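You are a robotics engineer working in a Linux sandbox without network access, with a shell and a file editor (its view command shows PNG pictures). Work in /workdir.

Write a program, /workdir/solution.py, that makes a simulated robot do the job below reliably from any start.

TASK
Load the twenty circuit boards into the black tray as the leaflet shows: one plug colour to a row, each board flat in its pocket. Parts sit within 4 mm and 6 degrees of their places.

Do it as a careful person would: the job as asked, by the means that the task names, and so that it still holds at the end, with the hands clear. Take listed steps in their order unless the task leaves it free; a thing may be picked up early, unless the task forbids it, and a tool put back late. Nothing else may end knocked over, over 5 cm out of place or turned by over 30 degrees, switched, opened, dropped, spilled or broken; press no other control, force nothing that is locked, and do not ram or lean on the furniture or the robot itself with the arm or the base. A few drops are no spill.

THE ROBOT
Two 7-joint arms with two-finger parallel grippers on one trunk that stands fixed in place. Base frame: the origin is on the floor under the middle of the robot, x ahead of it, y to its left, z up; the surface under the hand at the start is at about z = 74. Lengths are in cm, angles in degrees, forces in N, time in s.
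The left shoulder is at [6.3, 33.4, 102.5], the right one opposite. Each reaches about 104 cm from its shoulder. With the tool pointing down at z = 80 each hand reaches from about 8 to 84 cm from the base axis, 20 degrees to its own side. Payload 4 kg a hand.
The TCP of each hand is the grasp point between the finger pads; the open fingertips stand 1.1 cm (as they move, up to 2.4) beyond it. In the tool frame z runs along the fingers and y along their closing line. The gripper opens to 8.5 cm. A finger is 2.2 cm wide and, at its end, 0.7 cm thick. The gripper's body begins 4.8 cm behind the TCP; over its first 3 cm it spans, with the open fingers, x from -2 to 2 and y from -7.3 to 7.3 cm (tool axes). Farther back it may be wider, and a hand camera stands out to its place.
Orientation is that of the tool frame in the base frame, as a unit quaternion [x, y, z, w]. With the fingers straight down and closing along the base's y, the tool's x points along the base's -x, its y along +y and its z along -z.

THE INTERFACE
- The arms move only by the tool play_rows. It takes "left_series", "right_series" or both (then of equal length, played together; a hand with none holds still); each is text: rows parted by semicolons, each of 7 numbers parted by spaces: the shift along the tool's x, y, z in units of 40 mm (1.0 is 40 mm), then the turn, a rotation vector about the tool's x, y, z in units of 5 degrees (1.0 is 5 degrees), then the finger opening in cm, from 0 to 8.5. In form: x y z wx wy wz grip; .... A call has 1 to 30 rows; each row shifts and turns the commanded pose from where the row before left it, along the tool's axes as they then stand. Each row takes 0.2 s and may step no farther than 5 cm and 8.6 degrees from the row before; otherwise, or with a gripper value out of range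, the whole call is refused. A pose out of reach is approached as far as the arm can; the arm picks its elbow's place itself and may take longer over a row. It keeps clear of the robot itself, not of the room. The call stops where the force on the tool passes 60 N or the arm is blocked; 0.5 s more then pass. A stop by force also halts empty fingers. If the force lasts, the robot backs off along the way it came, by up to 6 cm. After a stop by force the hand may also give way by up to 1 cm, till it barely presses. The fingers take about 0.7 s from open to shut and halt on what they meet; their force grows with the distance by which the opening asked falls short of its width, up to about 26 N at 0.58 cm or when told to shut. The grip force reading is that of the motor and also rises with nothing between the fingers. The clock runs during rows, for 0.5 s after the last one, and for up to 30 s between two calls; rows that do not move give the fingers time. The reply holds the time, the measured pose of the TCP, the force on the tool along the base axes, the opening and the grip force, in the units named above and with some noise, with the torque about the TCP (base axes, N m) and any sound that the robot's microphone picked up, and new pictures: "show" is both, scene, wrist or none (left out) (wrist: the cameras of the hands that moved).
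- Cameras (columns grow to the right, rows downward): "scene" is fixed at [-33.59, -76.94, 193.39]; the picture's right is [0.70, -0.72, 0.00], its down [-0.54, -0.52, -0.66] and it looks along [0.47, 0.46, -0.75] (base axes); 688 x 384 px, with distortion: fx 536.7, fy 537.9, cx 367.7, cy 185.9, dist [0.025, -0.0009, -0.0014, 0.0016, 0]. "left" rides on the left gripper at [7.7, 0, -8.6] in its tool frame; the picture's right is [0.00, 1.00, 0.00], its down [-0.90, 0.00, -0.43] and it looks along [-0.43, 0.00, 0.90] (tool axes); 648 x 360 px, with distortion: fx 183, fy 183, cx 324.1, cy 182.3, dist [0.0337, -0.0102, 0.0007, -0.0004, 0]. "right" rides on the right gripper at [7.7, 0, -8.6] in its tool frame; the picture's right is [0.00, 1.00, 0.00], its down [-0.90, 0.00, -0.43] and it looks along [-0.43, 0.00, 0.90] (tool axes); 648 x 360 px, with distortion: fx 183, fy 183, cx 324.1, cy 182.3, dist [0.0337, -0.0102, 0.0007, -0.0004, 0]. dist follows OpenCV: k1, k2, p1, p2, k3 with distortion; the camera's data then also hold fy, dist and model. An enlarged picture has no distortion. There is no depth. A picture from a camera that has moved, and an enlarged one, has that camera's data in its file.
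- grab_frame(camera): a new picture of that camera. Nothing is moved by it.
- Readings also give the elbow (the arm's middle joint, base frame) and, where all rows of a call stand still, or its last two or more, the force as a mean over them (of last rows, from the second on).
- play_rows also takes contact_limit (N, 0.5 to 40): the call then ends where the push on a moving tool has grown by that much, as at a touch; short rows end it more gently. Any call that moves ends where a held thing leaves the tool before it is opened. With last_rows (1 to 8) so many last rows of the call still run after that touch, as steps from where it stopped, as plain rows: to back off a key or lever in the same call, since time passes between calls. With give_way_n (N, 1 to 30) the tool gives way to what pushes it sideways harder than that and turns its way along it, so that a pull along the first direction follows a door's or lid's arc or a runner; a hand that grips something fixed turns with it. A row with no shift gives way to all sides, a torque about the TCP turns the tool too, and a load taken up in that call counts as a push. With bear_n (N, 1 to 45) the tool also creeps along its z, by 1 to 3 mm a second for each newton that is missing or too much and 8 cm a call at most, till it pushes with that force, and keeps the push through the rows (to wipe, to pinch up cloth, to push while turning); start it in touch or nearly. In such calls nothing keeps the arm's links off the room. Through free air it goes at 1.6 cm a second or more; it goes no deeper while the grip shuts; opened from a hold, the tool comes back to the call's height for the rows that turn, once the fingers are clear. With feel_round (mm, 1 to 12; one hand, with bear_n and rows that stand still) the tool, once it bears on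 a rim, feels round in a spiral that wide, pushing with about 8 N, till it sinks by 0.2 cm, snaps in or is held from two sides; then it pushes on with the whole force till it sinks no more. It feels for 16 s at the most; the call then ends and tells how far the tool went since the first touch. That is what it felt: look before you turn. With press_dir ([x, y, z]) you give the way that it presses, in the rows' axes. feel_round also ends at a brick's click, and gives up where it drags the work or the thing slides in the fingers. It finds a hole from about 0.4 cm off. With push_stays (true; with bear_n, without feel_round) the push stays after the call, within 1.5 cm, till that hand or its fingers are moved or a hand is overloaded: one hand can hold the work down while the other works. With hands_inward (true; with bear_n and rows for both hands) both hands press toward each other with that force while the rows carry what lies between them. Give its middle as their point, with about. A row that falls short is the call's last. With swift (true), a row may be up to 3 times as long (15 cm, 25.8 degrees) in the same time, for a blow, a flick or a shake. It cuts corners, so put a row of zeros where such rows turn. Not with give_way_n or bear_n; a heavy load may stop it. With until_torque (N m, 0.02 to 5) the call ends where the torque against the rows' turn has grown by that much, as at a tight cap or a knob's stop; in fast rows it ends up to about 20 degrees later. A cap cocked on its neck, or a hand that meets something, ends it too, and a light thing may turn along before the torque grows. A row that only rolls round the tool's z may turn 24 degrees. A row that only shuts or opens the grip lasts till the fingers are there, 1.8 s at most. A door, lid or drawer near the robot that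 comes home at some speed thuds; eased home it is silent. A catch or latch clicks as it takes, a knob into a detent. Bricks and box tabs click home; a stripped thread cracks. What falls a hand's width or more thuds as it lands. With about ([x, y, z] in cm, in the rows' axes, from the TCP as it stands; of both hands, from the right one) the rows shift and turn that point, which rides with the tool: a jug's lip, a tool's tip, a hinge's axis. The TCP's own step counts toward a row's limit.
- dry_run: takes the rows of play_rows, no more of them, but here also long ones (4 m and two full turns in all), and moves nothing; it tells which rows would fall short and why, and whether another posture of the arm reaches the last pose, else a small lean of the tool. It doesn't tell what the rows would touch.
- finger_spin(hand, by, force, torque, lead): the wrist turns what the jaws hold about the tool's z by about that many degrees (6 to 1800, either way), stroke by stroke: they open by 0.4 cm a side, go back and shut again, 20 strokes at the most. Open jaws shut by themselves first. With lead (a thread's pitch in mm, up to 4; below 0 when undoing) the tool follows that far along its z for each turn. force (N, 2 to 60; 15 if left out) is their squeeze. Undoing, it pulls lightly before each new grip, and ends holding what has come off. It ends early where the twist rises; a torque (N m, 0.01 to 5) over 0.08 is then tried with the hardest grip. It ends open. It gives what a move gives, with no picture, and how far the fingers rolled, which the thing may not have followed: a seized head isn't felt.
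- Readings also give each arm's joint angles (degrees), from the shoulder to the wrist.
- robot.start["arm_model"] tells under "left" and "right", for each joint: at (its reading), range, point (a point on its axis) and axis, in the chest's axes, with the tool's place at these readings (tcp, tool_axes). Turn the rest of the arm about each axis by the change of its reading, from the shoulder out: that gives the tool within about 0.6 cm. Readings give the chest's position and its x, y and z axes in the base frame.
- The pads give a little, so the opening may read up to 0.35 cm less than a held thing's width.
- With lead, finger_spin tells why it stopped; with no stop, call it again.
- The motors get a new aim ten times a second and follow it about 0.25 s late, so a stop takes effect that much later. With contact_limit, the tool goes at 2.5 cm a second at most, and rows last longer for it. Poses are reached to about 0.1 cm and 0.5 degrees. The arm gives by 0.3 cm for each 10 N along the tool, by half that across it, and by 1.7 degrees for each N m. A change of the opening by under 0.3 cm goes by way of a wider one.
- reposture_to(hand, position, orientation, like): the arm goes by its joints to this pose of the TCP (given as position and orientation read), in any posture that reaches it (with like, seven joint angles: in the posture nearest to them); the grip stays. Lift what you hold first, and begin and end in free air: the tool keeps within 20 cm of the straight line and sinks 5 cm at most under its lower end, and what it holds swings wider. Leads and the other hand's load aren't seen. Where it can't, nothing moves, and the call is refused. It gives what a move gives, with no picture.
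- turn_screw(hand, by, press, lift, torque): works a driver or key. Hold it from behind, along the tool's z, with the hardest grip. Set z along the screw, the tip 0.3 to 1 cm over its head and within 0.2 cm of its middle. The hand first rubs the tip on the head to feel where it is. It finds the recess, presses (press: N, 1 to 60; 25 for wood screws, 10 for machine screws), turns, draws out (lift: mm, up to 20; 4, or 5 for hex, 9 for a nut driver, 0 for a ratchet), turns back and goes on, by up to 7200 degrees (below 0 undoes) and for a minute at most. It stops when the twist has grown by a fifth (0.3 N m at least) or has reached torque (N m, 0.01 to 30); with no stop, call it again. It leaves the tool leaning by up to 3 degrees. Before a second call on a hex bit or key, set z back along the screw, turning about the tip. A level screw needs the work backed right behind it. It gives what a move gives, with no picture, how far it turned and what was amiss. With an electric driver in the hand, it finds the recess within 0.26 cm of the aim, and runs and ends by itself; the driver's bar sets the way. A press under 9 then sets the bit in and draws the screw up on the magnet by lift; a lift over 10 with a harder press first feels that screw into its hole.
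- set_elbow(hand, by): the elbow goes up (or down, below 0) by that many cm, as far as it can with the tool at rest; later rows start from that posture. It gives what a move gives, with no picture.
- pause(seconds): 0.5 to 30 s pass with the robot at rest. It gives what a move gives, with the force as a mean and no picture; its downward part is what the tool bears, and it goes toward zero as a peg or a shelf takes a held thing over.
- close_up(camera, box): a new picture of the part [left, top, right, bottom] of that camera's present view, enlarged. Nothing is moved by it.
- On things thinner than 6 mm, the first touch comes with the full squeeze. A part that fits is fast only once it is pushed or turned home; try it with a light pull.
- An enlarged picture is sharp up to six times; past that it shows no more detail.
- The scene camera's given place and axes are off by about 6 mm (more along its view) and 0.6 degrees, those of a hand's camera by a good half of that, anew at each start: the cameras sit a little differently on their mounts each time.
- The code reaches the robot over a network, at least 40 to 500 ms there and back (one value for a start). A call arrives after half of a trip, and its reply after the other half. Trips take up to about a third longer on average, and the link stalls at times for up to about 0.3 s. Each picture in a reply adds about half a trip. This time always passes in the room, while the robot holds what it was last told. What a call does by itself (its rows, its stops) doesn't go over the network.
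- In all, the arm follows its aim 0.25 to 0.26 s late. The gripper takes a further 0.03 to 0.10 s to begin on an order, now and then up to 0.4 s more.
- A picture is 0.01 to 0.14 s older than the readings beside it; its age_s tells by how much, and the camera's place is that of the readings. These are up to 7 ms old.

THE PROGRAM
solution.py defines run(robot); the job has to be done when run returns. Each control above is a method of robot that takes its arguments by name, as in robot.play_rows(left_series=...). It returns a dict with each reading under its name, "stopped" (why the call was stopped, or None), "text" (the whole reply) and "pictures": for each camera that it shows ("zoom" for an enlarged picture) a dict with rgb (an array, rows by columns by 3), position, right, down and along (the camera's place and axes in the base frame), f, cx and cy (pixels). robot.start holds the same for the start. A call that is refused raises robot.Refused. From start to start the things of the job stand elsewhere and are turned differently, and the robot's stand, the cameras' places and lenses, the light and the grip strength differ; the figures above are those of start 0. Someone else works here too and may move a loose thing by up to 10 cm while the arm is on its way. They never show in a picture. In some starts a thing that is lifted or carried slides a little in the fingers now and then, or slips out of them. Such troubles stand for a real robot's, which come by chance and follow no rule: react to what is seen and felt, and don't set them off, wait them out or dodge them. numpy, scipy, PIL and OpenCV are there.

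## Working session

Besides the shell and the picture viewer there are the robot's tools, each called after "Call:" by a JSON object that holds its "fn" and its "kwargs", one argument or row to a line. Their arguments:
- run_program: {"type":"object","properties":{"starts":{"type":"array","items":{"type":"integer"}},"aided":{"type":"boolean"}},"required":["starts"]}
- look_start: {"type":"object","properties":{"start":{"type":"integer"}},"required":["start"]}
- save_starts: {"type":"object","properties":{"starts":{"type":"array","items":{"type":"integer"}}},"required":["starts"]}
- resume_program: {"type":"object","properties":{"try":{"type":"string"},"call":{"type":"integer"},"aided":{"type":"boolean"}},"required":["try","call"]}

Start 0 reads:
time_s: 0.0
left_position: [50.83, 36.96, 101.57]
left_orientation: [0.0, 1.0, 0.0, 0.0]
left_force: [-0.7, -0.3, -0.3]
left_ft_torque: [-0.02, 0.0, -0.01]
left_opening: 8.52
left_grasp_force: 0.0
left_joint angles: [36.0, 31.1, 66.9, 87.9, -28.9, 80.2, -147.1]
left_elbow: [24.2, 20.66, 138.26]
right_position: [53.51, -9.55, 102.12]
right_orientation: [0.0, 1.0, 0.0, 0.0]
right_force: [0.4, -1.4, 0.0]
right_ft_torque: [0.0, 0.02, 0.02]
right_opening: 8.5
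right_grasp_force: 0.0
right_joint angles: [10.4, 34.7, -29.9, 67.4, 16.6, 81.9, 141.8]
right_elbow: [29.4, -29.36, 136.98]
chest position: [-0.01, -0.01, 102.48]
chest axes: [[1.0, 0.0, 0.0], [0.0, 1.0, 0.0], [0.0, 0.0, 1.0]]
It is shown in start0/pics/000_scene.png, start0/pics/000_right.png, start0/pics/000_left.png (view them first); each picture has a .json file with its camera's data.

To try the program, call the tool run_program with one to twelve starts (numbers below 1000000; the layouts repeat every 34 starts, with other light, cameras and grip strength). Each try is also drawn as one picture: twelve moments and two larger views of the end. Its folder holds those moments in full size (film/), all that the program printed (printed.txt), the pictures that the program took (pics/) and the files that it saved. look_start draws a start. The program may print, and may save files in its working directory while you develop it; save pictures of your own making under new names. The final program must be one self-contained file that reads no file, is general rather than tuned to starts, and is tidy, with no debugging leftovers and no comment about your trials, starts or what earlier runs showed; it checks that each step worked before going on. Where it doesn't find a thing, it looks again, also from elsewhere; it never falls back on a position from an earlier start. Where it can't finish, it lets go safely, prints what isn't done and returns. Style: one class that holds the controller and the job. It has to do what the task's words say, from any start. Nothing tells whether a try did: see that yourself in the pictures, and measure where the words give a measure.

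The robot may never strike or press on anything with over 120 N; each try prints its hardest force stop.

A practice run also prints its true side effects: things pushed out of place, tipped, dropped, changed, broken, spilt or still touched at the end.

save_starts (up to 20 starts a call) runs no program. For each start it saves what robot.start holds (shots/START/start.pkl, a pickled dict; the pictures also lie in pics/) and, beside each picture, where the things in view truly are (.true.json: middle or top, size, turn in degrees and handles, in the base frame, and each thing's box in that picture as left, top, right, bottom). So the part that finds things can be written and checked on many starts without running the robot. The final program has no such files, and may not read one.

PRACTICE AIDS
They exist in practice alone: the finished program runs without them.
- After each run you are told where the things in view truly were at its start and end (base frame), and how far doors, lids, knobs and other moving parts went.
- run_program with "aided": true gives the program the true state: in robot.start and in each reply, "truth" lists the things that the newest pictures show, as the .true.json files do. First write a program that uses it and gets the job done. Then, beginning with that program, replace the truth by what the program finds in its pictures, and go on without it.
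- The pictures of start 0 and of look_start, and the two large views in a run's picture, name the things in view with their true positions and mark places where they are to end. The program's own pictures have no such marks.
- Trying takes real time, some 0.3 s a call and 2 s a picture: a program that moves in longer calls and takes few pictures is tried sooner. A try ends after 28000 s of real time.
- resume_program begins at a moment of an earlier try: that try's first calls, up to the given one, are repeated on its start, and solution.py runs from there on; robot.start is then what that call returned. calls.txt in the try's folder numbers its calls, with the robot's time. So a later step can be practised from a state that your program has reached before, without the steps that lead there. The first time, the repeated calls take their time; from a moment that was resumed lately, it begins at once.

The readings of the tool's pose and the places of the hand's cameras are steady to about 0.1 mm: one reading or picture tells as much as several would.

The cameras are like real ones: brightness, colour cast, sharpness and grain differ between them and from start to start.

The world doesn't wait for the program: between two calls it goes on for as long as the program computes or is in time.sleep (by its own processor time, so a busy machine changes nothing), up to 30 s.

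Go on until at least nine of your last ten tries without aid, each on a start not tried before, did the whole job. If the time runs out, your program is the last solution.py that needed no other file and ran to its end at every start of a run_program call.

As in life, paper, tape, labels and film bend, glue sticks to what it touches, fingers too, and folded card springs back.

```bash
cd /workdir; ls -laR . | head -50; cat start0/pics/*.json; nproc; free -g
```

```text
.:
total 16
drwxr-xr-x  4 agent agent 4096 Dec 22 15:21 .
drwxr-xr-x 22 root  root  4096 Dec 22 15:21 ..
drwxr-xr-x  2 agent agent 4096 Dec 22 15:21 pics
drwxr-xr-x  3 agent agent 4096 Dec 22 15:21 start0

./pics:
total 8
drwxr-xr-x 2 agent agent 4096 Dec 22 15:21 .
drwxr-xr-x 4 agent agent 4096 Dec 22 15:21 ..

./start0:
total 12
drwxr-xr-x 3 agent agent 4096 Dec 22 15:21 .
drwxr-xr-x 4 agent agent 4096 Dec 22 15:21 ..
drwxr-xr-x 2 agent agent 4096 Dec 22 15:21 pics

./start0/pics:
total 1052
drwxr-xr-x 2 agent agent   4096 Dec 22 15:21 .
drwxr-xr-x 3 agent agent   4096 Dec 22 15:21 ..
-rw-r--r-- 1 agent agent    271 Jan  1  1970 000_left.json
-rw-r--r-- 1 agent agent 313186 Jan  1  1970 000_left.png
-rw-r--r-- 1 agent agent    271 Jan  1  1970 000_right.json
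-rw-r--r-- 1 agent agent 334524 Jan  1  1970 000_right.png
-rw-r--r-- 1 agent agent    276 Jan  1  1970 000_scene.json
-rw-r--r-- 1 agent agent 401414 Jan  1  1970 000_scene.png
{"position": [43.16, 37.0, 110.22], "right": [0.0008, 1.0, 0.0007], "down": [0.9021, -0.0011, 0.4316], "along": [0.4316, 0.0003, -0.9021], "f": 183.0, "cx": 324.1, "cy": 182.3, "fy": 183.0, "dist": [0.0337, -0.0102, 0.0007, -0.0004, 0], "model": "radial", "age_s": 0.048}{"position": [45.82, -9.6, 110.78], "right": [0.0011, 1.0, 0.0011], "down": [0.9021, -0.0014, 0.4316], "along": [0.4316, 0.0005, -0.9021], "f": 183.0, "cx": 324.1, "cy": 182.3, "fy": 183.0, "dist": [0.0337, -0.0102, 0.0007, -0.0004, 0], "model": "radial", "age_s": 0.029}{"position": [-33.59, -76.94, 193.39], "right": [0.6991, -0.7151, 0.0], "down": [-0.5359, -0.5239, -0.6621], "along": [0.4734, 0.4628, -0.7494], "f": 536.7, "cx": 367.7, "cy": 185.9, "fy": 537.9, "dist": [0.025, -0.0009, -0.0014, 0.0016, 0], "model": "radial", "age_s": 0.049}2
               total        used        free      shared  buff/cache   available
Mem:               3           0           3           0           0           3
Swap:              0           0           0
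```

View /workdir/start0/pics/000_scene.png

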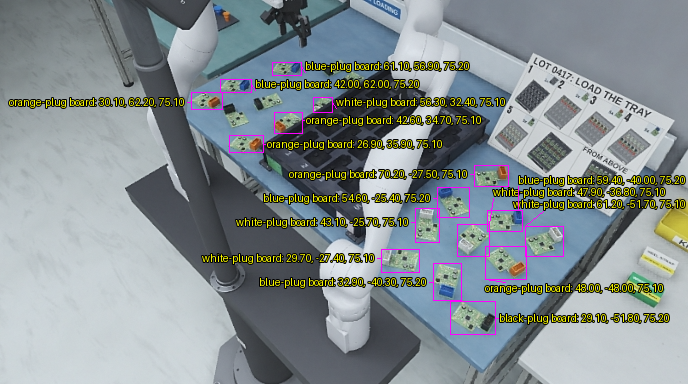

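View /workdir/start0/pics/000_right.png

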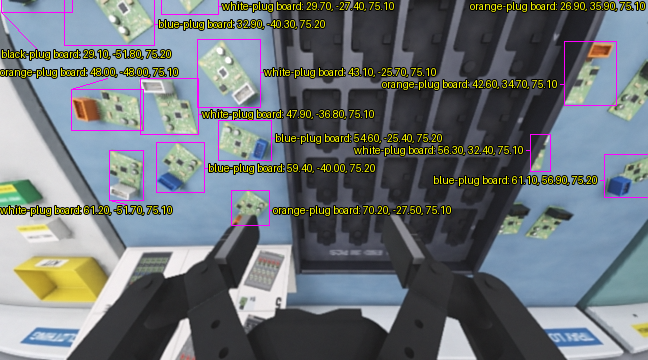

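View /workdir/start0/pics/000_left.png

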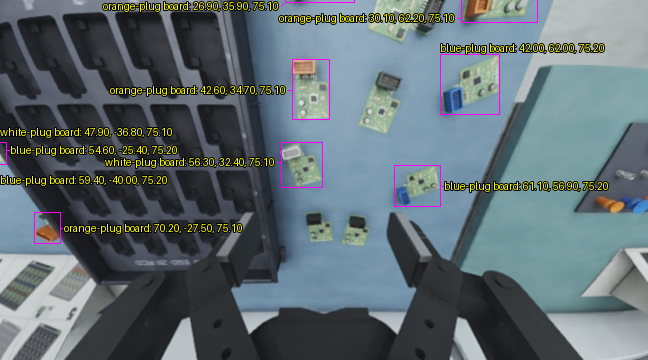

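Call:
{"fn": "save_starts", "kwargs": {
  "starts": [0,1,2,3,4,5,6,7,8,9,10,11,12,13,14,15,16,17,18,19]
}}

```text
shots/0: start.pkl, pics/000_scene.true.json, pics/000_right.true.json, pics/000_left.true.json
shots/1: start.pkl, pics/000_scene.true.json, pics/000_right.true.json, pics/000_left.true.json
shots/2: start.pkl, pics/000_scene.true.json, pics/000_right.true.json, pics/000_left.true.json
shots/3: start.pkl, pics/000_scene.true.json, pics/000_right.true.json, pics/000_left.true.json
shots/4: start.pkl, pics/000_scene.true.json, pics/000_right.true.json, pics/000_left.true.json
shots/5: start.pkl, pics/000_scene.true.json, pics/000_right.true.json, pics/000_left.true.json
shots/6: start.pkl, pics/000_scene.true.json, pics/000_right.true.json, pics/000_left.true.json
shots/7: start.pkl, pics/000_scene.true.json, pics/000_right.true.json, pics/000_left.true.json
shots/8: start.pkl, pics/000_scene.true.json, pics/000_right.true.json, pics/000_left.true.json
shots/9: start.pkl, pics/000_scene.true.json, pics/000_right.true.json, pics/000_left.true.json
shots/10: start.pkl, pics/000_scene.true.json, pics/000_right.true.json, pics/000_left.true.json
shots/11: start.pkl, pics/000_scene.true.json, pics/000_right.true.json, pics/000_left.true.json
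shots/12: start.pkl, pics/000_scene.true.json, pics/000_right.true.json, pics/000_left.true.json
shots/13: start.pkl, pics/000_scene.true.json, pics/000_right.true.json, pics/000_left.true.json
shots/14: start.pkl, pics/000_scene.true.json, pics/000_right.true.json, pics/000_left.true.json
shots/15: start.pkl, pics/000_scene.true.json, pics/000_right.true.json, pics/000_left.true.json
shots/16: start.pkl, pics/000_scene.true.json, pics/000_right.true.json, pics/000_left.true.json
shots/17: start.pkl, pics/000_scene.true.json, pics/000_right.true.json, pics/000_left.true.json
shots/18: start.pkl, pics/000_scene.true.json, pics/000_right.true.json, pics/000_left.true.json
shots/19: start.pkl, pics/000_scene.true.json, pics/000_right.true.json, pics/000_left.true.json
```

```bash
cd /workdir; ls -la . shots shots/0 shots/0/pics; cat shots/0/pics/000_scene.true.json; python3 -c "
import pickle
d=pickle.load(open('shots/0/start.pkl','rb'))
for k,v in d.items():
    if k=='pictures':
        for c,p in v.items(): print(c,{a:(b if a!='rgb' else b.shape) for a,b in p.items()})
    else: print(k,repr(v))
"
```

```text
.:
total 20
drwxr-xr-x  5 agent agent 4096 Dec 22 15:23 .
drwxr-xr-x 22 root  root  4096 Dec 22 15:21 ..
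drwxr-xr-x  2 agent agent 4096 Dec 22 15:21 pics
drwxr-xr-x 22 agent agent 4096 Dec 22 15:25 shots
drwxr-xr-x  3 agent agent 4096 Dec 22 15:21 start0

shots:
total 88
drwxr-xr-x 22 agent agent 4096 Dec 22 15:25 .
drwxr-xr-x  5 agent agent 4096 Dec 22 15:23 ..
drwxr-xr-x  3 agent agent 4096 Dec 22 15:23 0
drwxr-xr-x  3 agent agent 4096 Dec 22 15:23 1
drwxr-xr-x  3 agent agent 4096 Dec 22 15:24 10
drwxr-xr-x  3 agent agent 4096 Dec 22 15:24 11
drwxr-xr-x  3 agent agent 4096 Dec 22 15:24 12
drwxr-xr-x  3 agent agent 4096 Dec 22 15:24 13
drwxr-xr-x  3 agent agent 4096 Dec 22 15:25 14
drwxr-xr-x  3 agent agent 4096 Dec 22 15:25 15
drwxr-xr-x  3 agent agent 4096 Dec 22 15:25 16
drwxr-xr-x  3 agent agent 4096 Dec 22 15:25 17
drwxr-xr-x  3 agent agent 4096 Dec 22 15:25 18
drwxr-xr-x  3 agent agent 4096 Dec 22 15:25 19
drwxr-xr-x  3 agent agent 4096 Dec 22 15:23 2
drwxr-xr-x  3 agent agent 4096 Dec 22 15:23 3
drwxr-xr-x  3 agent agent 4096 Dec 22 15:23 4
drwxr-xr-x  3 agent agent 4096 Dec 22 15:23 5
drwxr-xr-x  3 agent agent 4096 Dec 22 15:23 6
drwxr-xr-x  3 agent agent 4096 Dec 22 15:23 7
drwxr-xr-x  3 agent agent 4096 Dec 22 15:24 8
drwxr-xr-x  3 agent agent 4096 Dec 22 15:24 9

shots/0:
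total 2160
drwxr-xr-x  3 agent agent    4096 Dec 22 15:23 .
drwxr-xr-x 22 agent agent    4096 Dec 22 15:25 ..
drwxr-xr-x  2 agent agent    4096 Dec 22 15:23 pics
-rw-r--r--  1 agent agent 2197226 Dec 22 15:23 start.pkl

shots/0/pics:
total 1016
drwxr-xr-x 2 agent agent   4096 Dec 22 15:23 .
drwxr-xr-x 3 agent agent   4096 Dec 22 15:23 ..
-rw-r--r-- 1 agent agent    271 Jan  1  1970 000_left.json
-rw-r--r-- 1 agent agent 302500 Jan  1  1970 000_left.png
-rw-r--r-- 1 agent agent   2529 Jan  1  1970 000_left.true.json
-rw-r--r-- 1 agent agent    271 Jan  1  1970 000_right.json
-rw-r--r-- 1 agent agent 316306 Jan  1  1970 000_right.png
-rw-r--r-- 1 agent agent   2644 Jan  1  1970 000_right.true.json
-rw-r--r-- 1 agent agent    276 Jan  1  1970 000_scene.json
-rw-r--r-- 1 agent agent 382985 Jan  1  1970 000_scene.png
-rw-r--r-- 1 agent agent   2708 Jan  1  1970 000_scene.true.json
{"time_s": 0.0, "things": [{"name": "white-plug board", "centre": [61.2, -51.7, 75.1], "size": [5.8, 9.2, 2.2], "yaw": -118.0, "tilt": 0, "foot_top_z": [74.0, 76.2], "box": [525, 226, 563, 256]}, {"name": "white-plug board", "centre": [43.1, -25.7, 75.1], "size": [5.8, 9.2, 2.2], "yaw": -58.0, "tilt": 0, "foot_top_z": [74.0, 76.2], "box": [415, 208, 439, 242]}, {"name": "white-plug board", "centre": [29.7, -27.4, 75.1], "size": [5.8, 9.2, 2.2], "yaw": 30.0, "tilt": 0, "foot_top_z": [74.0, 76.2], "box": [381, 249, 419, 272]}, {"name": "white-plug board", "centre": [56.3, 32.4, 75.1], "size": [5.8, 9.2, 2.2], "yaw": 106.0, "tilt": 0, "foot_top_z": [74.0, 76.2], "box": [313, 97, 332, 112]}, {"name": "white-plug board", "centre": [47.9, -36.8, 75.1], "size": [5.8, 9.2, 2.2], "yaw": 88.0, "tilt": 0, "foot_top_z": [74.0, 76.2], "box": [457, 224, 489, 256]}, {"name": "orange-plug board", "centre": [70.2, -27.5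, 75.1], "size": [5.8, 9.2, 2.3], "yaw": -132.0, "tilt": 0, "foot_top_z": [74.0, 76.3], "box": [474, 165, 508, 186]}, {"name": "orange-plug board", "centre": [26.9, 35.9, 75.1], "size": [5.8, 9.2, 2.3], "yaw": -163.0, "tilt": 0, "foot_top_z": [74.0, 76.3], "box": [229, 135, 263, 152]}, {"name": "orange-plug board", "centre": [42.6, 34.7, 75.1], "size": [5.8, 9.2, 2.3], "yaw": 91.0, "tilt": 0, "foot_top_z": [74.0, 76.3], "box": [274, 112, 302, 133]}, {"name": "orange-plug board", "centre": [30.1, 62.2, 75.1], "size": [5.8, 9.2, 2.3], "yaw": -176.0, "tilt": 0, "foot_top_z": [74.0, 76.3], "box": [191, 92, 222, 109]}, {"name": "orange-plug board", "centre": [48.0, -48.0, 75.1], "size": [5.8, 9.2, 2.3], "yaw": 166.0, "tilt": 0, "foot_top_z": [74.0, 76.3], "box": [485, 246, 526, 279]}, {"name": "blue-plug board", "centre": [42.0, 62.0, 75.2], "size": [5.8, 9.2, 2.4], "yaw": -158.0, "tilt": 0, "foot_top_z": [74.0, 76.3], "box": [220, 79, 251, 92]}, {"name": "blue-plug board", "centre": [54.6, -25.4, 75.2], "size": [5.8, 9.2, 2.4], "yaw": -25.0, "tilt": 0, "foot_top_z": [74.0, 76.3], "box": [437, 187, 469, 217]}, {"name": "blue-plug board", "centre": [61.1, 56.9, 75.2], "size": [5.8, 9.2, 2.4], "yaw": -156.0, "tilt": 0, "foot_top_z": [74.0, 76.3], "box": [272, 62, 301, 75]}, {"name": "blue-plug board", "centre": [59.4, -40.0, 75.2], "size": [5.8, 9.2, 2.4], "yaw": -138.0, "tilt": 0, "foot_top_z": [74.0, 76.3], "box": [487, 210, 522, 231]}, {"name": "blue-plug board", "centre": [32.9, -40.3, 75.2], "size": [5.8, 9.2, 2.4], "yaw": 115.0, "tilt": 0, "foot_top_z": [74.0, 76.3], "box": [433, 263, 461, 300]}, {"name": "black-plug board", "centre": [29.1, -51.8, 75.2], "size": [5.8, 9.2, 2.4], "yaw": -171.0, "tilt": 0, "foot_top_z": [74.0, 76.4], "box": [450, 301, 495, 334]}]}stopped None
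text 'time_s: 0.0\nleft_position: [50.83, 36.96, 101.57]\nleft_orientation: [0.0, 1.0, 0.0, 0.0]\nleft_force: [-0.7, -0.3, -0.3]\nleft_ft_torque: [-0.02, 0.0, -0.01]\nleft_opening: 8.52\nleft_grasp_force: 0.0\nleft_joint angles: [36.0, 31.1, 66.9, 87.9, -28.9, 80.2, -147.1]\nleft_elbow: [24.2, 20.66, 138.26]\nright_position: [53.51, -9.55, 102.12]\nright_orientation: [0.0, 1.0, 0.0, 0.0]\nright_force: [0.4, -1.4, 0.0]\nright_ft_torque: [0.0, 0.02, 0.02]\nright_opening: 8.5\nright_grasp_force: 0.0\nright_joint angles: [10.4, 34.7, -29.9, 67.4, 16.6, 81.9, 141.8]\nright_elbow: [29.4, -29.36, 136.98]\nchest position: [-0.01, -0.01, 102.48]\nchest axes: [[1.0, 0.0, 0.0], [0.0, 1.0, 0.0], [0.0, 0.0, 1.0]]'
time_s 0.0
left_position [50.83, 36.96, 101.57]
left_orientation [0.0, 1.0, 0.0, 0.0]
left_force [-0.7, -0.3, -0.3]
left_ft_torque [-0.02, 0.0, -0.01]
left_opening 8.52
left_grasp_force 0.0
left_joint angles [36.0, 31.1, 66.9, 87.9, -28.9, 80.2, -147.1]
left_elbow [24.2, 20.66, 138.26]
right_position [53.51, -9.55, 102.12]
right_orientation [0.0, 1.0, 0.0, 0.0]
right_force [0.4, -1.4, 0.0]
right_ft_torque [0.0, 0.02, 0.02]
right_opening 8.5
right_grasp_force 0.0
right_joint angles [10.4, 34.7, -29.9, 67.4, 16.6, 81.9, 141.8]
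right_elbow [29.4, -29.36, 136.98]
chest position [-0.01, -0.01, 102.48]
chest axes [[1.0, 0.0, 0.0], [0.0, 1.0, 0.0], [0.0, 0.0, 1.0]]
scene {'position': array([-33.59, -76.94, 193.39]), 'right': array([ 0.6991, -0.7151,  0.    ]), 'down': array([-0.5359, -0.5239, -0.6621]), 'along': array([ 0.4734,  0.4628, -0.7494]), 'f': 536.7, 'cx': 367.7, 'cy': 185.9, 'fy': 537.9, 'dist': array([ 0.025 , -0.0009, -0.0014,  0.0016,  0.    ]), 'model': 'radial', 'age_s': 0.049, 'rgb': (384, 688, 3)}
right {'position': array([ 45.82,  -9.6 , 110.78]), 'right': array([0.0011, 1.    , 0.0011]), 'down': array([ 0.9021, -0.0014,  0.4316]), 'along': array([ 4.316e-01,  5.000e-04, -9.021e-01]), 'f': 183.0, 'cx': 324.1, 'cy': 182.3, 'fy': 183.0, 'dist': array([ 0.0337, -0.0102,  0.0007, -0.0004,  0.    ]), 'model': 'radial', 'age_s': 0.029, 'rgb': (360, 648, 3)}
left {'position': array([ 43.16,  37.  , 110.22]), 'right': array([8.e-04, 1.e+00, 7.e-04]), 'down': array([ 0.9021, -0.0011,  0.4316]), 'along': array([ 4.316e-01,  3.000e-04, -9.021e-01]), 'f': 183.0, 'cx': 324.1, 'cy': 182.3, 'fy': 183.0, 'dist': array([ 0.0337, -0.0102,  0.0007, -0.0004,  0.    ]), 'model': 'radial', 'age_s': 0.048, 'rgb': (360, 648, 3)}
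arm_model {'left': {'at': [36.04, 31.13, 66.94, 87.87, -28.88, 80.15, -147.09], 'range': [[-175.0, 175.0], [-126.0, 126.0], [-175.0, 175.0], [2.0, 145.0], [-175.0, 175.0], [-117.0, 117.0], [-175.0, 175.0]], 'point': [[6.0, 33.0, -12.84], [6.32, 33.43, 0.0], [15.49, 27.55, 18.01], [24.54, 20.65, 35.71], [42.05, 31.31, 31.85], [50.82, 36.96, 30.05], [50.84, 36.95, 13.3]], 'axis': [[0.0, 0.0, -1.0], [0.5884, 0.8086, 0.0], [0.4181, -0.3042, 0.856], [-0.4064, 0.7801, 0.4757], [0.8274, 0.5351, -0.1706], [-0.5431, 0.8397, -0.0001], [0.0005, 0.0001, -1.0]], 'slides': [False, False, False, False, False, False, False], 'tcp': [50.84, 36.95, -0.9], 'tool_axes': [[-1.0, 0.0002, -0.0005], [0.0002, 1.0, 0.0001], [0.0005, 0.0001, -1.0]]}, 'right': {'at': [10.42, 34.66, -29.92, 67.43, 16.63, 81.94, 141.82], 'range': [[-175.0, 175.0], [-126.0, 126.0], [-175.0, 175.0], [2.0, 145.0], [-175.0, 175.0], [-117.0, 117.0], [-175.0, 175.0]], 'point': [[6.0, -33.0, -12.84], [6.1, -33.53, 0.0], [17.98, -31.99, 17.31], [29.39, -29.33, 34.79], [45.26, -16.09, 32.07], [53.5, -9.6, 30.59], [53.5, -9.57, 13.84]], 'axis': [[0.0, 0.0, 1.0], [-0.1809, 0.9835, 0.0], [-0.5593, -0.1029, -0.8226], [-0.5603, 0.7782, 0.2836], [-0.7788, -0.6116, 0.1394], [-0.6176, 0.7865, 0.0003], [-0.0005, -0.0007, 1.0]], 'slides': [False, False, False, False, False, False, False], 'tcp': [53.51, -9.56, -0.36], 'tool_axes': [[-1.0, 0.0007, -0.0005], [0.0007, 1.0, 0.0007], [0.0005, 0.0007, -1.0]]}}
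```

Call:
{"fn": "save_starts", "kwargs": {
  "starts": [20,21,22,23,24,25,26,27,28,29,30,31,32,33]
}}

```text
shots/20: start.pkl, pics/000_scene.true.json, pics/000_right.true.json, pics/000_left.true.json
shots/21: start.pkl, pics/000_scene.true.json, pics/000_right.true.json, pics/000_left.true.json
shots/22: start.pkl, pics/000_scene.true.json, pics/000_right.true.json, pics/000_left.true.json
shots/23: start.pkl, pics/000_scene.true.json, pics/000_right.true.json, pics/000_left.true.json
shots/24: start.pkl, pics/000_scene.true.json, pics/000_right.true.json, pics/000_left.true.json
shots/25: start.pkl, pics/000_scene.true.json, pics/000_right.true.json, pics/000_left.true.json
shots/26: start.pkl, pics/000_scene.true.json, pics/000_right.true.json, pics/000_left.true.json
shots/27: start.pkl, pics/000_scene.true.json, pics/000_right.true.json, pics/000_left.true.json
shots/28: start.pkl, pics/000_scene.true.json, pics/000_right.true.json, pics/000_left.true.json
shots/29: start.pkl, pics/000_scene.true.json, pics/000_right.true.json, pics/000_left.true.json
shots/30: start.pkl, pics/000_scene.true.json, pics/000_right.true.json, pics/000_left.true.json
shots/31: start.pkl, pics/000_scene.true.json, pics/000_right.true.json, pics/000_left.true.json
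shots/32: start.pkl, pics/000_scene.true.json, pics/000_right.true.json, pics/000_left.true.json
shots/33: start.pkl, pics/000_scene.true.json, pics/000_right.true.json, pics/000_left.true.json
```

```bash
cd /workdir; mkdir -p v; python3 -c "
import pickle,cv2,numpy as np,json
print(cv2.__version__)
for g in range(0,34,9):
    ims=[]
    for s in range(g,g+9):
        if s<34:
            d=pickle.load(open(f'shots/{s}/start.pkl','rb'))
            im=d['pictures']['scene']['rgb'][:,:,::-1].copy()
            print(s,im.shape,d['pictures']['scene']['position'],d['pictures']['left']['f'],d['pictures']['left']['rgb'].shape,d['pictures']['left']['model'],d['left_position'],d['right_position'],d['chest position'],json.load(open(f'shots/{s}/pics/000_scene.true.json'))['things'][0]['foot_top_z'])
            im=cv2.resize(im,(688,384))
            cv2.putText(im,str(s),(10,30),0,1,(0,0,255),2)
        else: im=np.zeros((384,688,3),np.uint8)
        ims.append(im)
    cv2.imwrite(f'v/m{g}.png',np.vstack([np.hstack(ims[i:i+3]) for i in (0,3,6)]))
names={}
import glob
for f in glob.glob('shots/*/pics/*.true.json'):
    for t in json.load(open(f))['things']:
        names.setdefault(t['name'],set()).add(tuple(t.get('size',[])))
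print(names)
"
```

```text
4.12.0
0 (384, 688, 3) [-33.59 -76.94 193.39] 183.0 (360, 648, 3) radial [50.83, 36.96, 101.57] [53.51, -9.55, 102.12] [-0.01, -0.01, 102.48] [74.0, 76.2]
1 (384, 688, 3) [  3.87 -79.03 217.05] 183.0 (360, 648, 3) radial [48.92, 23.69, 104.75] [52.1, -15.39, 100.43] [0.0, -0.0, 102.47] [74.0, 76.2]
2 (384, 688, 3) [ -0.86  77.96 210.59] 183.0 (360, 648, 3) radial [42.8, 16.84, 107.97] [40.55, -21.72, 108.54] [0.01, -0.01, 102.48] [74.0, 76.2]
3 (384, 688, 3) [ 44.15 -67.86 181.79] 183.0 (360, 648, 3) radial [51.95, 41.03, 102.78] [37.42, -3.89, 101.89] [-0.01, 0.0, 102.48] [74.0, 76.2]
4 (384, 688, 3) [ 38.64 -98.01 163.06] 183.0 (360, 648, 3) radial [49.88, 21.55, 101.32] [42.24, -18.2, 108.95] [-0.01, -0.01, 102.47] [74.0, 76.2]
5 (384, 688, 3) [  18.13 -153.9   201.65] 183.0 (360, 648, 3) radial [52.1, 32.76, 105.93] [43.66, -14.43, 104.9] [-0.01, 0.01, 102.49] [74.0, 76.2]
6 (384, 688, 3) [  23.88 -125.4   170.77] 183.0 (360, 648, 3) radial [47.38, 26.62, 103.8] [53.12, -11.36, 101.78] [-0.01, 0.01, 102.47] [74.0, 76.2]
7 (384, 688, 3) [ 48.6  -78.8  163.48] 183.0 (360, 648, 3) radial [48.86, 39.27, 107.35] [37.49, -3.04, 105.07] [-0.01, 0.01, 102.47] [74.0, 76.2]
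8 (384, 688, 3) [ 36.44 -62.84 179.37] 183.0 (360, 648, 3) radial [50.7, 58.9, 101.16] [37.53, 2.68, 107.55] [-0.01, 0.01, 102.49] [74.0, 76.2]
9 (384, 688, 3) [ 12.58 100.83 155.53] 183.0 (360, 648, 3) radial [49.8, 55.33, 102.52] [45.71, -4.84, 99.45] [0.0, 0.01, 102.47] [74.0, 76.2]
10 (384, 688, 3) [  23.44 -124.04  175.01] 183.0 (360, 648, 3) radial [47.79, 25.84, 99.86] [44.11, -13.02, 108.18] [0.01, -0.0, 102.49] [74.0, 76.2]
11 (384, 688, 3) [ -75.16 -162.87  216.97] 183.0 (360, 648, 3) radial [53.86, 41.76, 101.79] [52.87, -12.43, 102.44] [-0.02, 0.01, 102.49] [74.0, 76.2]
12 (384, 688, 3) [  -8.14 -124.98  232.37] 183.0 (360, 648, 3) radial [45.33, 29.96, 104.59] [52.98, -12.06, 101.11] [0.02, -0.01, 102.47] [74.0, 76.2]
13 (384, 688, 3) [ -2.38  78.76 217.04] 183.0 (360, 648, 3) radial [49.23, 22.99, 101.11] [44.52, -11.51, 104.48] [0.01, 0.02, 102.48] [74.0, 76.2]
14 (384, 688, 3) [ 12.63 -63.4  185.93] 183.0 (360, 648, 3) radial [47.48, 26.51, 103.79] [49.48, -22.5, 105.9] [-0.02, -0.0, 102.49] [74.0, 76.2]
15 (384, 688, 3) [ 16.17 -96.73 148.56] 183.0 (360, 648, 3) radial [51.33, 36.04, 99.71] [43.51, -14.85, 107.56] [-0.01, -0.0, 102.47] [74.0, 76.2]
16 (384, 688, 3) [ 44.55 -74.6  170.31] 183.0 (360, 648, 3) radial [45.77, 29.33, 104.08] [37.48, -3.38, 108.53] [-0.01, -0.01, 102.48] [74.0, 76.2]
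17 (384, 688, 3) [ -83.08 -158.32  230.81] 183.0 (360, 648, 3) radial [51.06, 18.56, 103.8] [47.98, -25.55, 103.45] [0.01, -0.01, 102.49] [74.0, 76.2]
18 (384, 688, 3) [ -7.58 -76.45 167.62] 183.0 (360, 648, 3) radial [42.71, 17.0, 109.62] [45.89, -29.15, 102.44] [-0.0, -0.01, 102.47] [74.0, 76.2]
19 (384, 688, 3) [  1.03 -81.28 209.52] 183.0 (360, 648, 3) radial [45.48, 29.76, 110.01] [50.86, -19.21, 104.42] [0.02, -0.0, 102.48] [74.0, 76.2]
20 (384, 688, 3) [-41.16 107.23 222.77] 183.0 (360, 648, 3) radial [48.0, 25.46, 101.22] [44.31, -12.37, 107.84] [0.0, 0.01, 102.48] [74.0, 76.2]
21 (384, 688, 3) [ 32.19 -97.83 150.14] 183.0 (360, 648, 3) radial [48.73, 23.99, 105.59] [44.69, -10.84, 108.57] [0.01, 0.01, 102.48] [74.0, 76.2]
22 (384, 688, 3) [ 28.54  69.1  187.87] 183.0 (360, 648, 3) radial [51.04, 31.07, 102.27] [44.6, -11.15, 107.04] [0.01, 0.01, 102.49] [74.0, 76.2]
23 (384, 688, 3) [-71.17 102.88 205.89] 183.0 (360, 648, 3) radial [50.37, 20.43, 99.36] [44.09, -13.06, 108.14] [0.01, -0.0, 102.47] [74.0, 76.2]
24 (384, 688, 3) [ -27.2  -104.38  229.96] 183.0 (360, 648, 3) radial [45.28, 30.03, 107.55] [53.28, -10.82, 99.82] [0.01, -0.01, 102.48] [74.0, 76.2]
25 (384, 688, 3) [ -55.03 -117.87  195.45] 183.0 (360, 648, 3) radial [49.86, 38.02, 108.22] [45.66, -5.44, 99.99] [0.01, 0.0, 102.49] [74.0, 76.2]
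26 (384, 688, 3) [  29.31 -118.88  182.72] 183.0 (360, 648, 3) radial [48.68, 24.16, 100.18] [52.54, -13.91, 102.43] [-0.0, -0.01, 102.47] [74.0, 76.2]
27 (384, 688, 3) [-24.82  81.34 189.  ] 183.0 (360, 648, 3) radial [52.11, 15.4, 100.85] [42.35, -17.95, 106.44] [0.02, 0.0, 102.49] [74.0, 76.2]
28 (384, 688, 3) [-16.93 -59.76 168.39] 183.0 (360, 648, 3) radial [44.27, 31.55, 108.11] [45.58, -6.3, 102.54] [-0.0, -0.01, 102.48] [74.0, 76.2]
29 (384, 688, 3) [ 26.31 -61.41 185.8 ] 183.0 (360, 648, 3) radial [47.31, 26.72, 103.13] [52.3, -14.67, 102.21] [0.02, 0.0, 102.49] [74.0, 76.2]
30 (384, 688, 3) [-31.85 -80.24 195.14] 183.0 (360, 648, 3) radial [54.37, 42.18, 104.86] [45.34, -7.74, 104.76] [0.02, 0.01, 102.48] [74.0, 76.2]
31 (384, 688, 3) [-28.04 119.21 219.25] 183.0 (360, 648, 3) radial [44.71, 30.92, 103.45] [44.04, -13.21, 109.28] [0.0, -0.01, 102.49] [74.0, 76.2]
32 (384, 688, 3) [ -25.26 -105.17  174.23] 183.0 (360, 648, 3) radial [39.76, 23.18, 110.12] [52.6, -13.46, 100.09] [0.02, 0.01, 102.47] [74.0, 76.2]
33 (384, 688, 3) [ 27.01 -80.07 173.79] 183.0 (360, 648, 3) radial [39.71, 23.24, 110.17] [44.15, -12.91, 108.0] [-0.01, 0.01, 102.47] [74.0, 76.2]
{'white-plug board': {(5.8, 9.2, 2.2)}, 'orange-plug board': {(5.8, 9.2, 2.3)}, 'blue-plug board': {(5.8, 9.2, 2.4)}, 'black-plug board': {(5.8, 9.2, 2.4)}}
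```

View /workdir/v/m0.png

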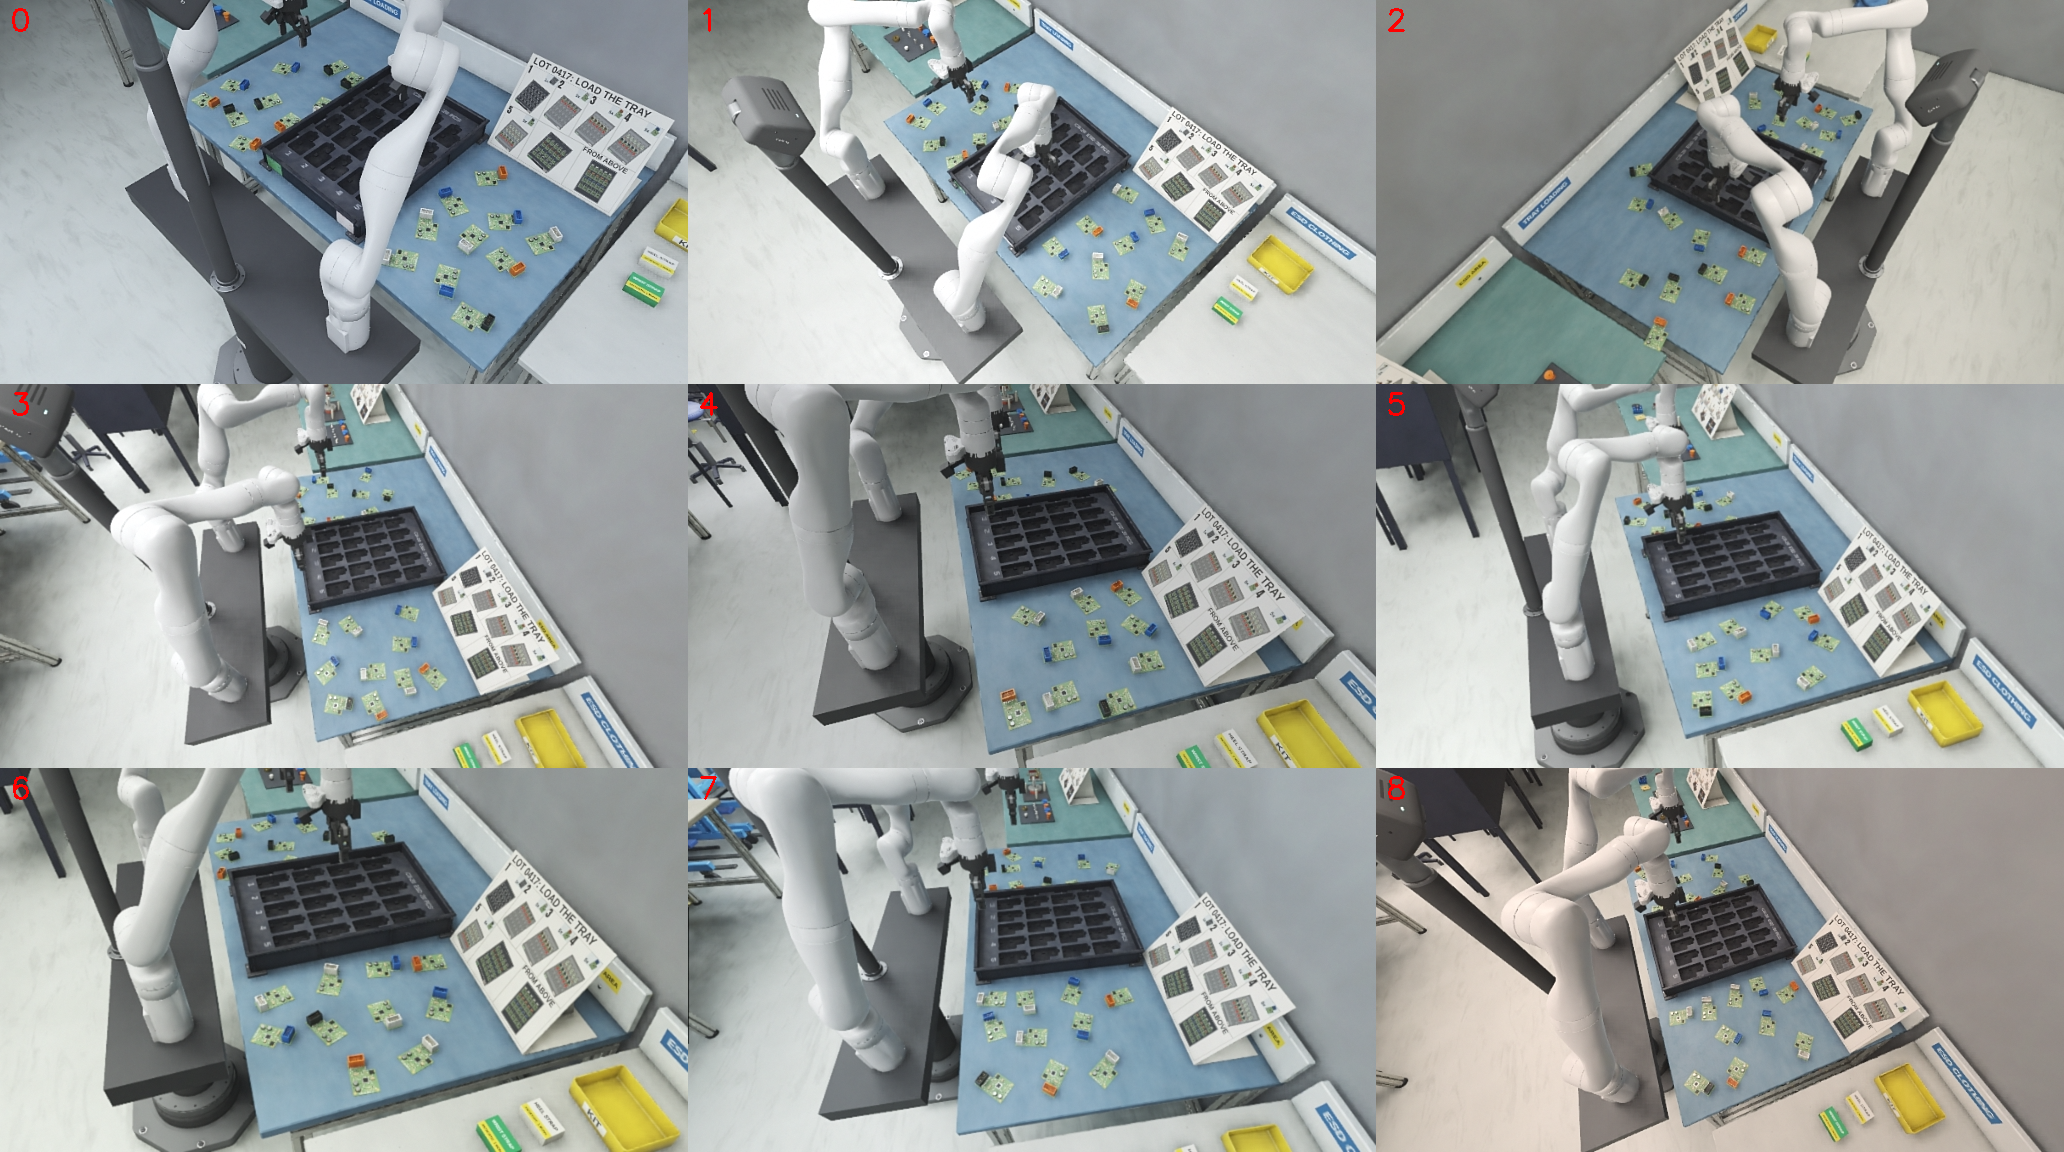

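View /workdir/v/m9.png

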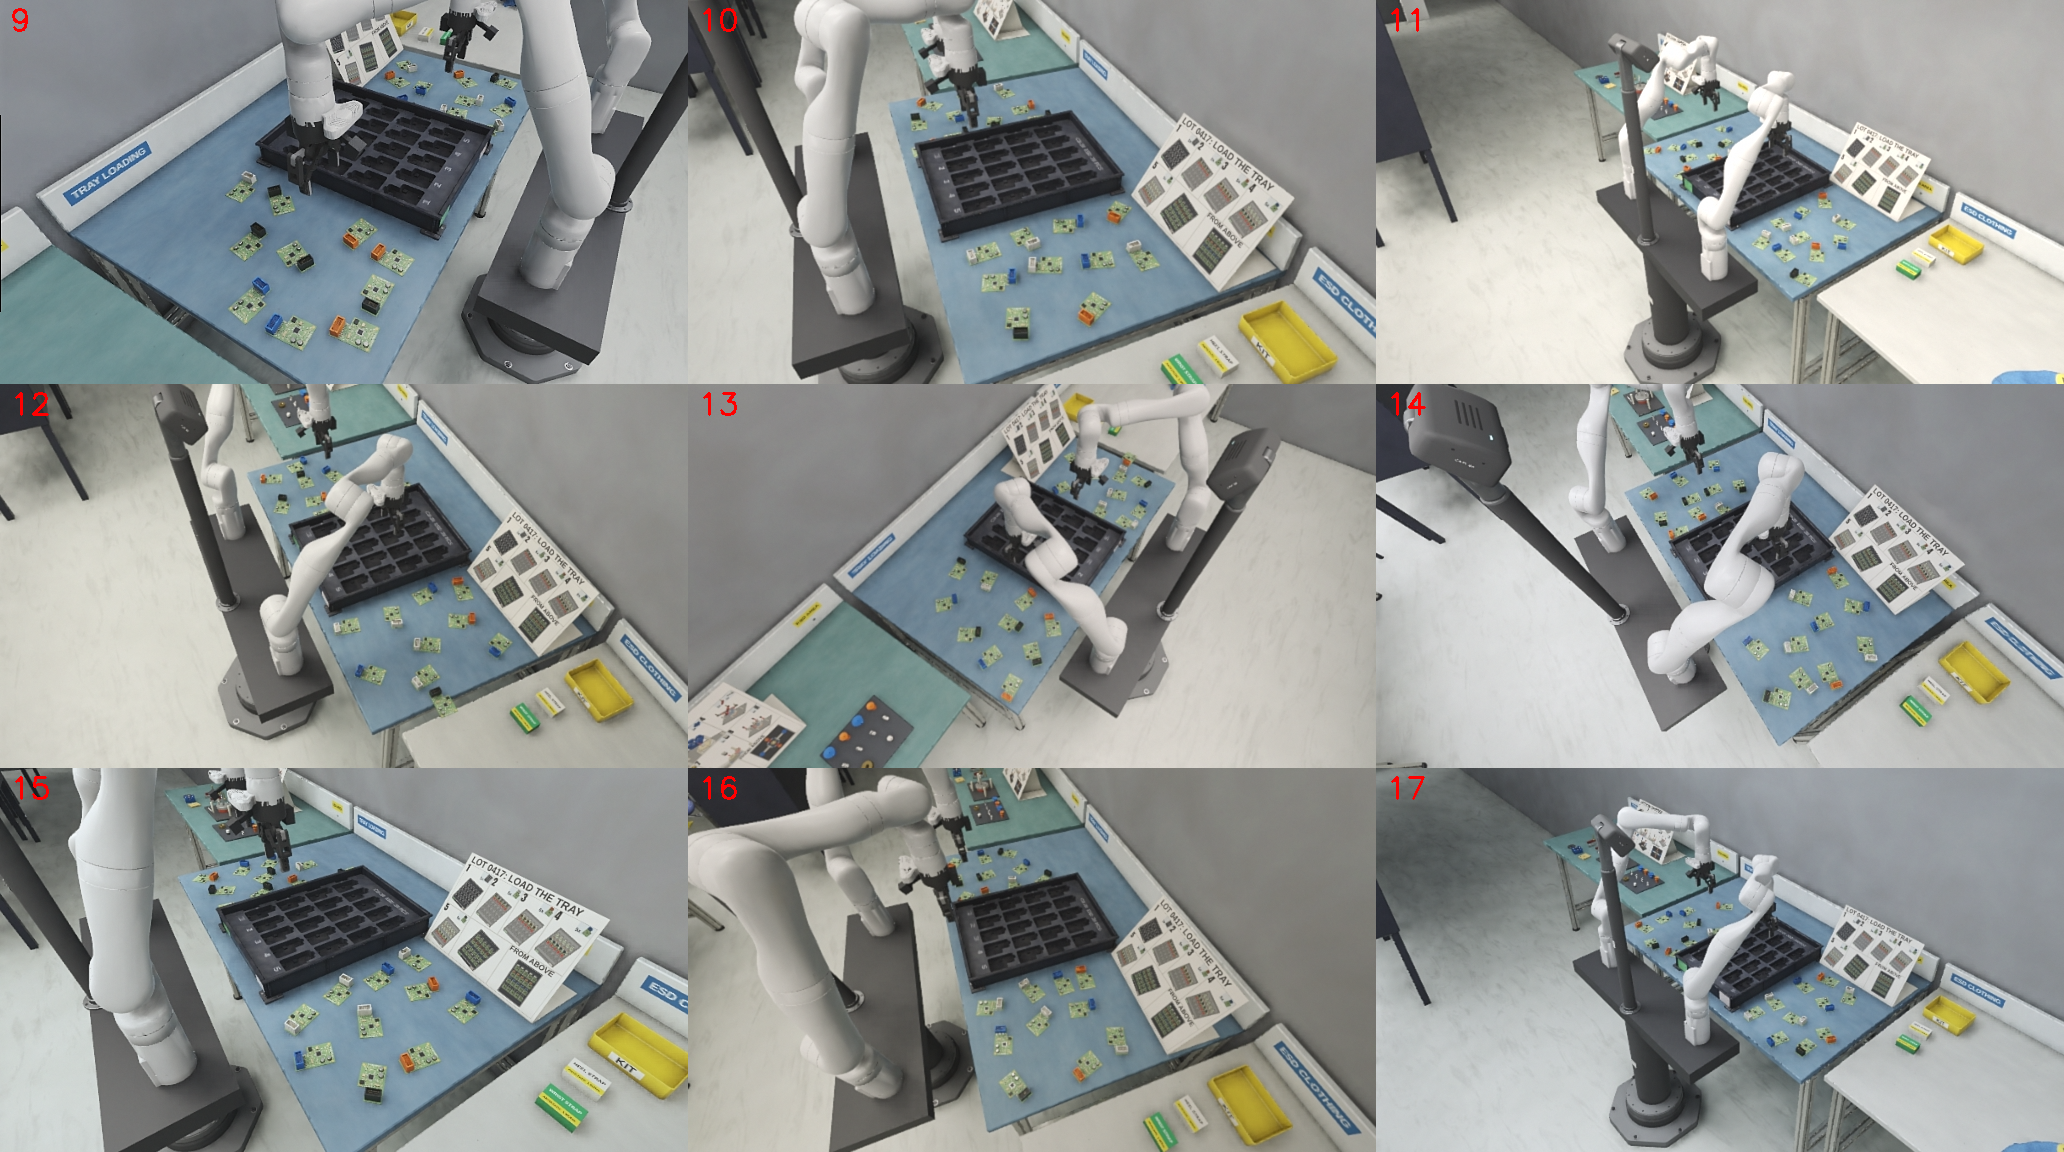

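```bash
cd /workdir; cat > truthall.py <<'E'
import json,glob,numpy as np
def truth(s):
    T={}
    for f in glob.glob(f'shots/{s}/pics/*.true.json'):
        for t in json.load(open(f))['things']:
            T[(t['name'],tuple(t['centre']))]=t
    return list(T.values())
if __name__=='__main__':
    for s in range(34):
        T=truth(s); c=np.array([t['centre'] for t in T])
        L=c[c[:,1]>5];R=c[c[:,1]<=5]
        D=np.linalg.norm(c[:,None,:2]-c[None,:,:2],axis=2)+np.eye(len(c))*99
        print(s,len(T),len(L),len(R),'L',L.min(0),L.max(0),'R',R.min(0),R.max(0),'dmin %.1f'%D.min(),max(t['tilt'] for t in T), ''.join(sorted(t['name'][:3][-1] for t in T if t['centre'][1]>5)))
E
python3 truthall.py; python3 -c "import scipy,numpy,sys;print(scipy.__version__,numpy.__version__,sys.version)"; pip list 2>/dev/null | head -50
```

```text
0 16 6 10 L [26.9 32.4 75.1] [61.1 62.2 75.2] R [ 29.1 -51.8  75.1] [ 70.2 -25.4  75.2] dmin 11.2 0 aaaiuu
1 16 6 10 L [37.4 22.3 75.1] [80.6 52.8 75.2] R [ 30.9 -62.9  75.1] [ 78.2 -33.4  75.2] dmin 10.2 0 aaaiuu
2 16 6 10 L [27.7 17.  75.1] [80.5 56.2 75.2] R [ 27.1 -66.3  75.1] [ 75.3 -37.9  75.2] dmin 11.3 0 aaaiuu
3 16 6 10 L [39.9 37.2 75.1] [78.7 69.7 75.2] R [ 38.8 -50.8  75.1] [ 74.4 -19.8  75.2] dmin 10.4 0 aaaiuu
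4 16 6 10 L [38.  27.2 75.1] [96.1 56.1 75.2] R [ 39.1 -63.   75.1] [ 80.6 -29.8  75.2] dmin 11.3 0 aaaiuu
5 16 6 10 L [42.6 30.8 75.1] [78.5 58.3 75.2] R [ 38.1 -59.1  75.1] [ 82.4 -27.3  75.2] dmin 10.5 0 aaaiuu
6 16 6 10 L [27.2 27.3 75.1] [61.2 59.  75.2] R [ 27.9 -59.3  75.1] [ 71.9 -28.5  75.2] dmin 12.2 0 aaaiuu
7 16 6 10 L [37.8 37.5 75.1] [93.1 67.2 75.2] R [ 35.3 -46.1  75.1] [ 76.5 -17.7  75.2] dmin 10.0 0 aaaiuu
8 16 6 10 L [30.3 43.2 75.1] [68.3 73.8 75.2] R [ 29.2 -42.1  75.1] [ 72.7 -14.3  75.2] dmin 10.1 0 aaaiuu
9 16 6 10 L [35.7 44.6 75.1] [84.6 73.5 75.2] R [ 32.8 -45.6  75.1] [ 75.7 -13.7  75.2] dmin 9.4 0 aaaiuu
10 16 6 10 L [34.2 26.4 75.1] [75.8 57.2 75.2] R [ 39.9 -58.   75.1] [ 82.  -28.7  75.2] dmin 11.1 0 aaaiuu
11 16 6 10 L [30.  34.2 75.1] [74.2 63.5 75.2] R [ 30.7 -55.5  75.1] [ 71.5 -24.3  75.2] dmin 10.9 0 aaaiuu
12 16 6 10 L [29.7 27.  75.1] [57.5 60.2 75.2] R [ 28.8 -66.4  75.1] [ 74.2 -27.3  75.2] dmin 8.7 0 aaaiuu
13 16 6 10 L [28.9 27.9 75.1] [70.7 60.1 75.2] R [ 27.6 -67.   75.1] [ 72.2 -29.4  75.2] dmin 10.6 0 aaaiuu
14 16 6 10 L [30.8 22.8 75.1] [68.5 53.1 75.2] R [ 29.1 -63.4  75.1] [ 78.2 -33.4  75.2] dmin 9.8 0 aaaiuu
15 16 6 10 L [35.2 24.6 75.1] [74.9 52.1 75.2] R [ 33.4 -61.4  75.1] [ 75.  -33.1  75.2] dmin 12.2 0 aaaiuu
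16 16 6 10 L [40.3 37.7 75.1] [72.6 67.5 75.2] R [ 40.  -49.1  75.1] [ 76.1 -17.6  75.2] dmin 8.5 0 aaaiuu
17 16 6 10 L [31.9 18.8 75.1] [77.5 47.6 75.2] R [ 28.6 -66.8  75.1] [ 72.4 -37.7  75.2] dmin 11.3 0 aaaiuu
18 16 6 10 L [31.4 16.6 75.1] [67.2 47.2 75.2] R [ 29.1 -67.9  75.1] [ 72.  -37.6  75.2] dmin 11.9 0 aaaiuu
19 16 6 10 L [32.9 33.4 75.1] [72.3 63.  75.2] R [ 34.4 -53.6  75.1] [ 74.5 -22.9  75.2] dmin 10.4 0 aaaiuu
20 16 6 10 L [27.  29.8 75.1] [71.7 60.2 75.2] R [ 27.7 -59.1  75.1] [ 68.  -25.9  75.2] dmin 10.3 0 aaaiuu
21 16 6 10 L [39.1 28.3 75.1] [71.5 58.4 75.2] R [ 40.  -55.2  75.1] [ 81.2 -29.3  75.2] dmin 10.8 0 aaaiuu
22 16 6 10 L [41.1 38.2 75.1] [69.1 67.4 75.2] R [ 39.8 -48.3  75.1] [ 78.  -15.9  75.2] dmin 10.2 0 aaaiuu
23 16 6 10 L [30.4 20.7 75.1] [74.3 56.  75.2] R [ 27.  -61.6  75.1] [ 70.8 -32.8  75.2] dmin 11.7 0 aaaiuu
24 16 6 10 L [30.2 32.3 75.1] [66.8 65.3 75.2] R [ 26.3 -55.7  75.1] [ 70.3 -23.1  75.2] dmin 10.5 0 aaaiuu
25 16 6 10 L [28.7 33.8 75.1] [66.6 64.4 75.2] R [ 26.4 -54.2  75.1] [ 72.2 -21.9  75.2] dmin 12.5 0 aaaiuu
26 16 6 10 L [34.9 28.4 75.1] [73.6 56.9 75.2] R [ 37.8 -63.1  75.1] [ 80.  -28.3  75.2] dmin 10.9 0 aaaiuu
27 16 6 10 L [26.3 20.5 75.1] [63.1 54.4 75.2] R [ 28.3 -67.7  75.1] [ 71.2 -33.7  75.2] dmin 8.2 0 aaaiuu
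28 16 6 10 L [32.3 33.  75.1] [76.3 64.3 75.2] R [ 34.8 -52.3  75.1] [ 74.5 -22.8  75.2] dmin 11.3 0 aaaiuu
29 16 6 10 L [31.4 31.8 75.1] [58.5 58.3 75.2] R [ 29.  -54.5  75.1] [ 73.  -26.5  75.2] dmin 8.8 0 aaaiuu
30 16 6 10 L [28.  34.6 75.1] [68.7 64.8 75.2] R [ 27.2 -55.7  75.1] [ 69.4 -22.5  75.2] dmin 11.0 0 aaaiuu
31 16 6 10 L [35.4 31.3 75.1] [81.  64.1 75.2] R [ 32.5 -53.5  75.1] [ 75.4 -22.5  75.2] dmin 11.1 0 aaaiuu
32 16 6 10 L [30.  27.5 75.1] [58.1 58.1 75.2] R [ 26.4 -57.7  75.1] [ 72.6 -27.4  75.2] dmin 10.4 0 aaaiuu
33 16 6 10 L [30.9 29.2 75.1] [72.8 57.  75.2] R [ 33.  -56.5  75.1] [ 77.3 -26.5  75.2] dmin 9.7 0 aaaiuu
1.16.1 2.3.5 3.13.15 (main, Aug  5 2026, 12:25:43) [GCC 15.3.0]
```

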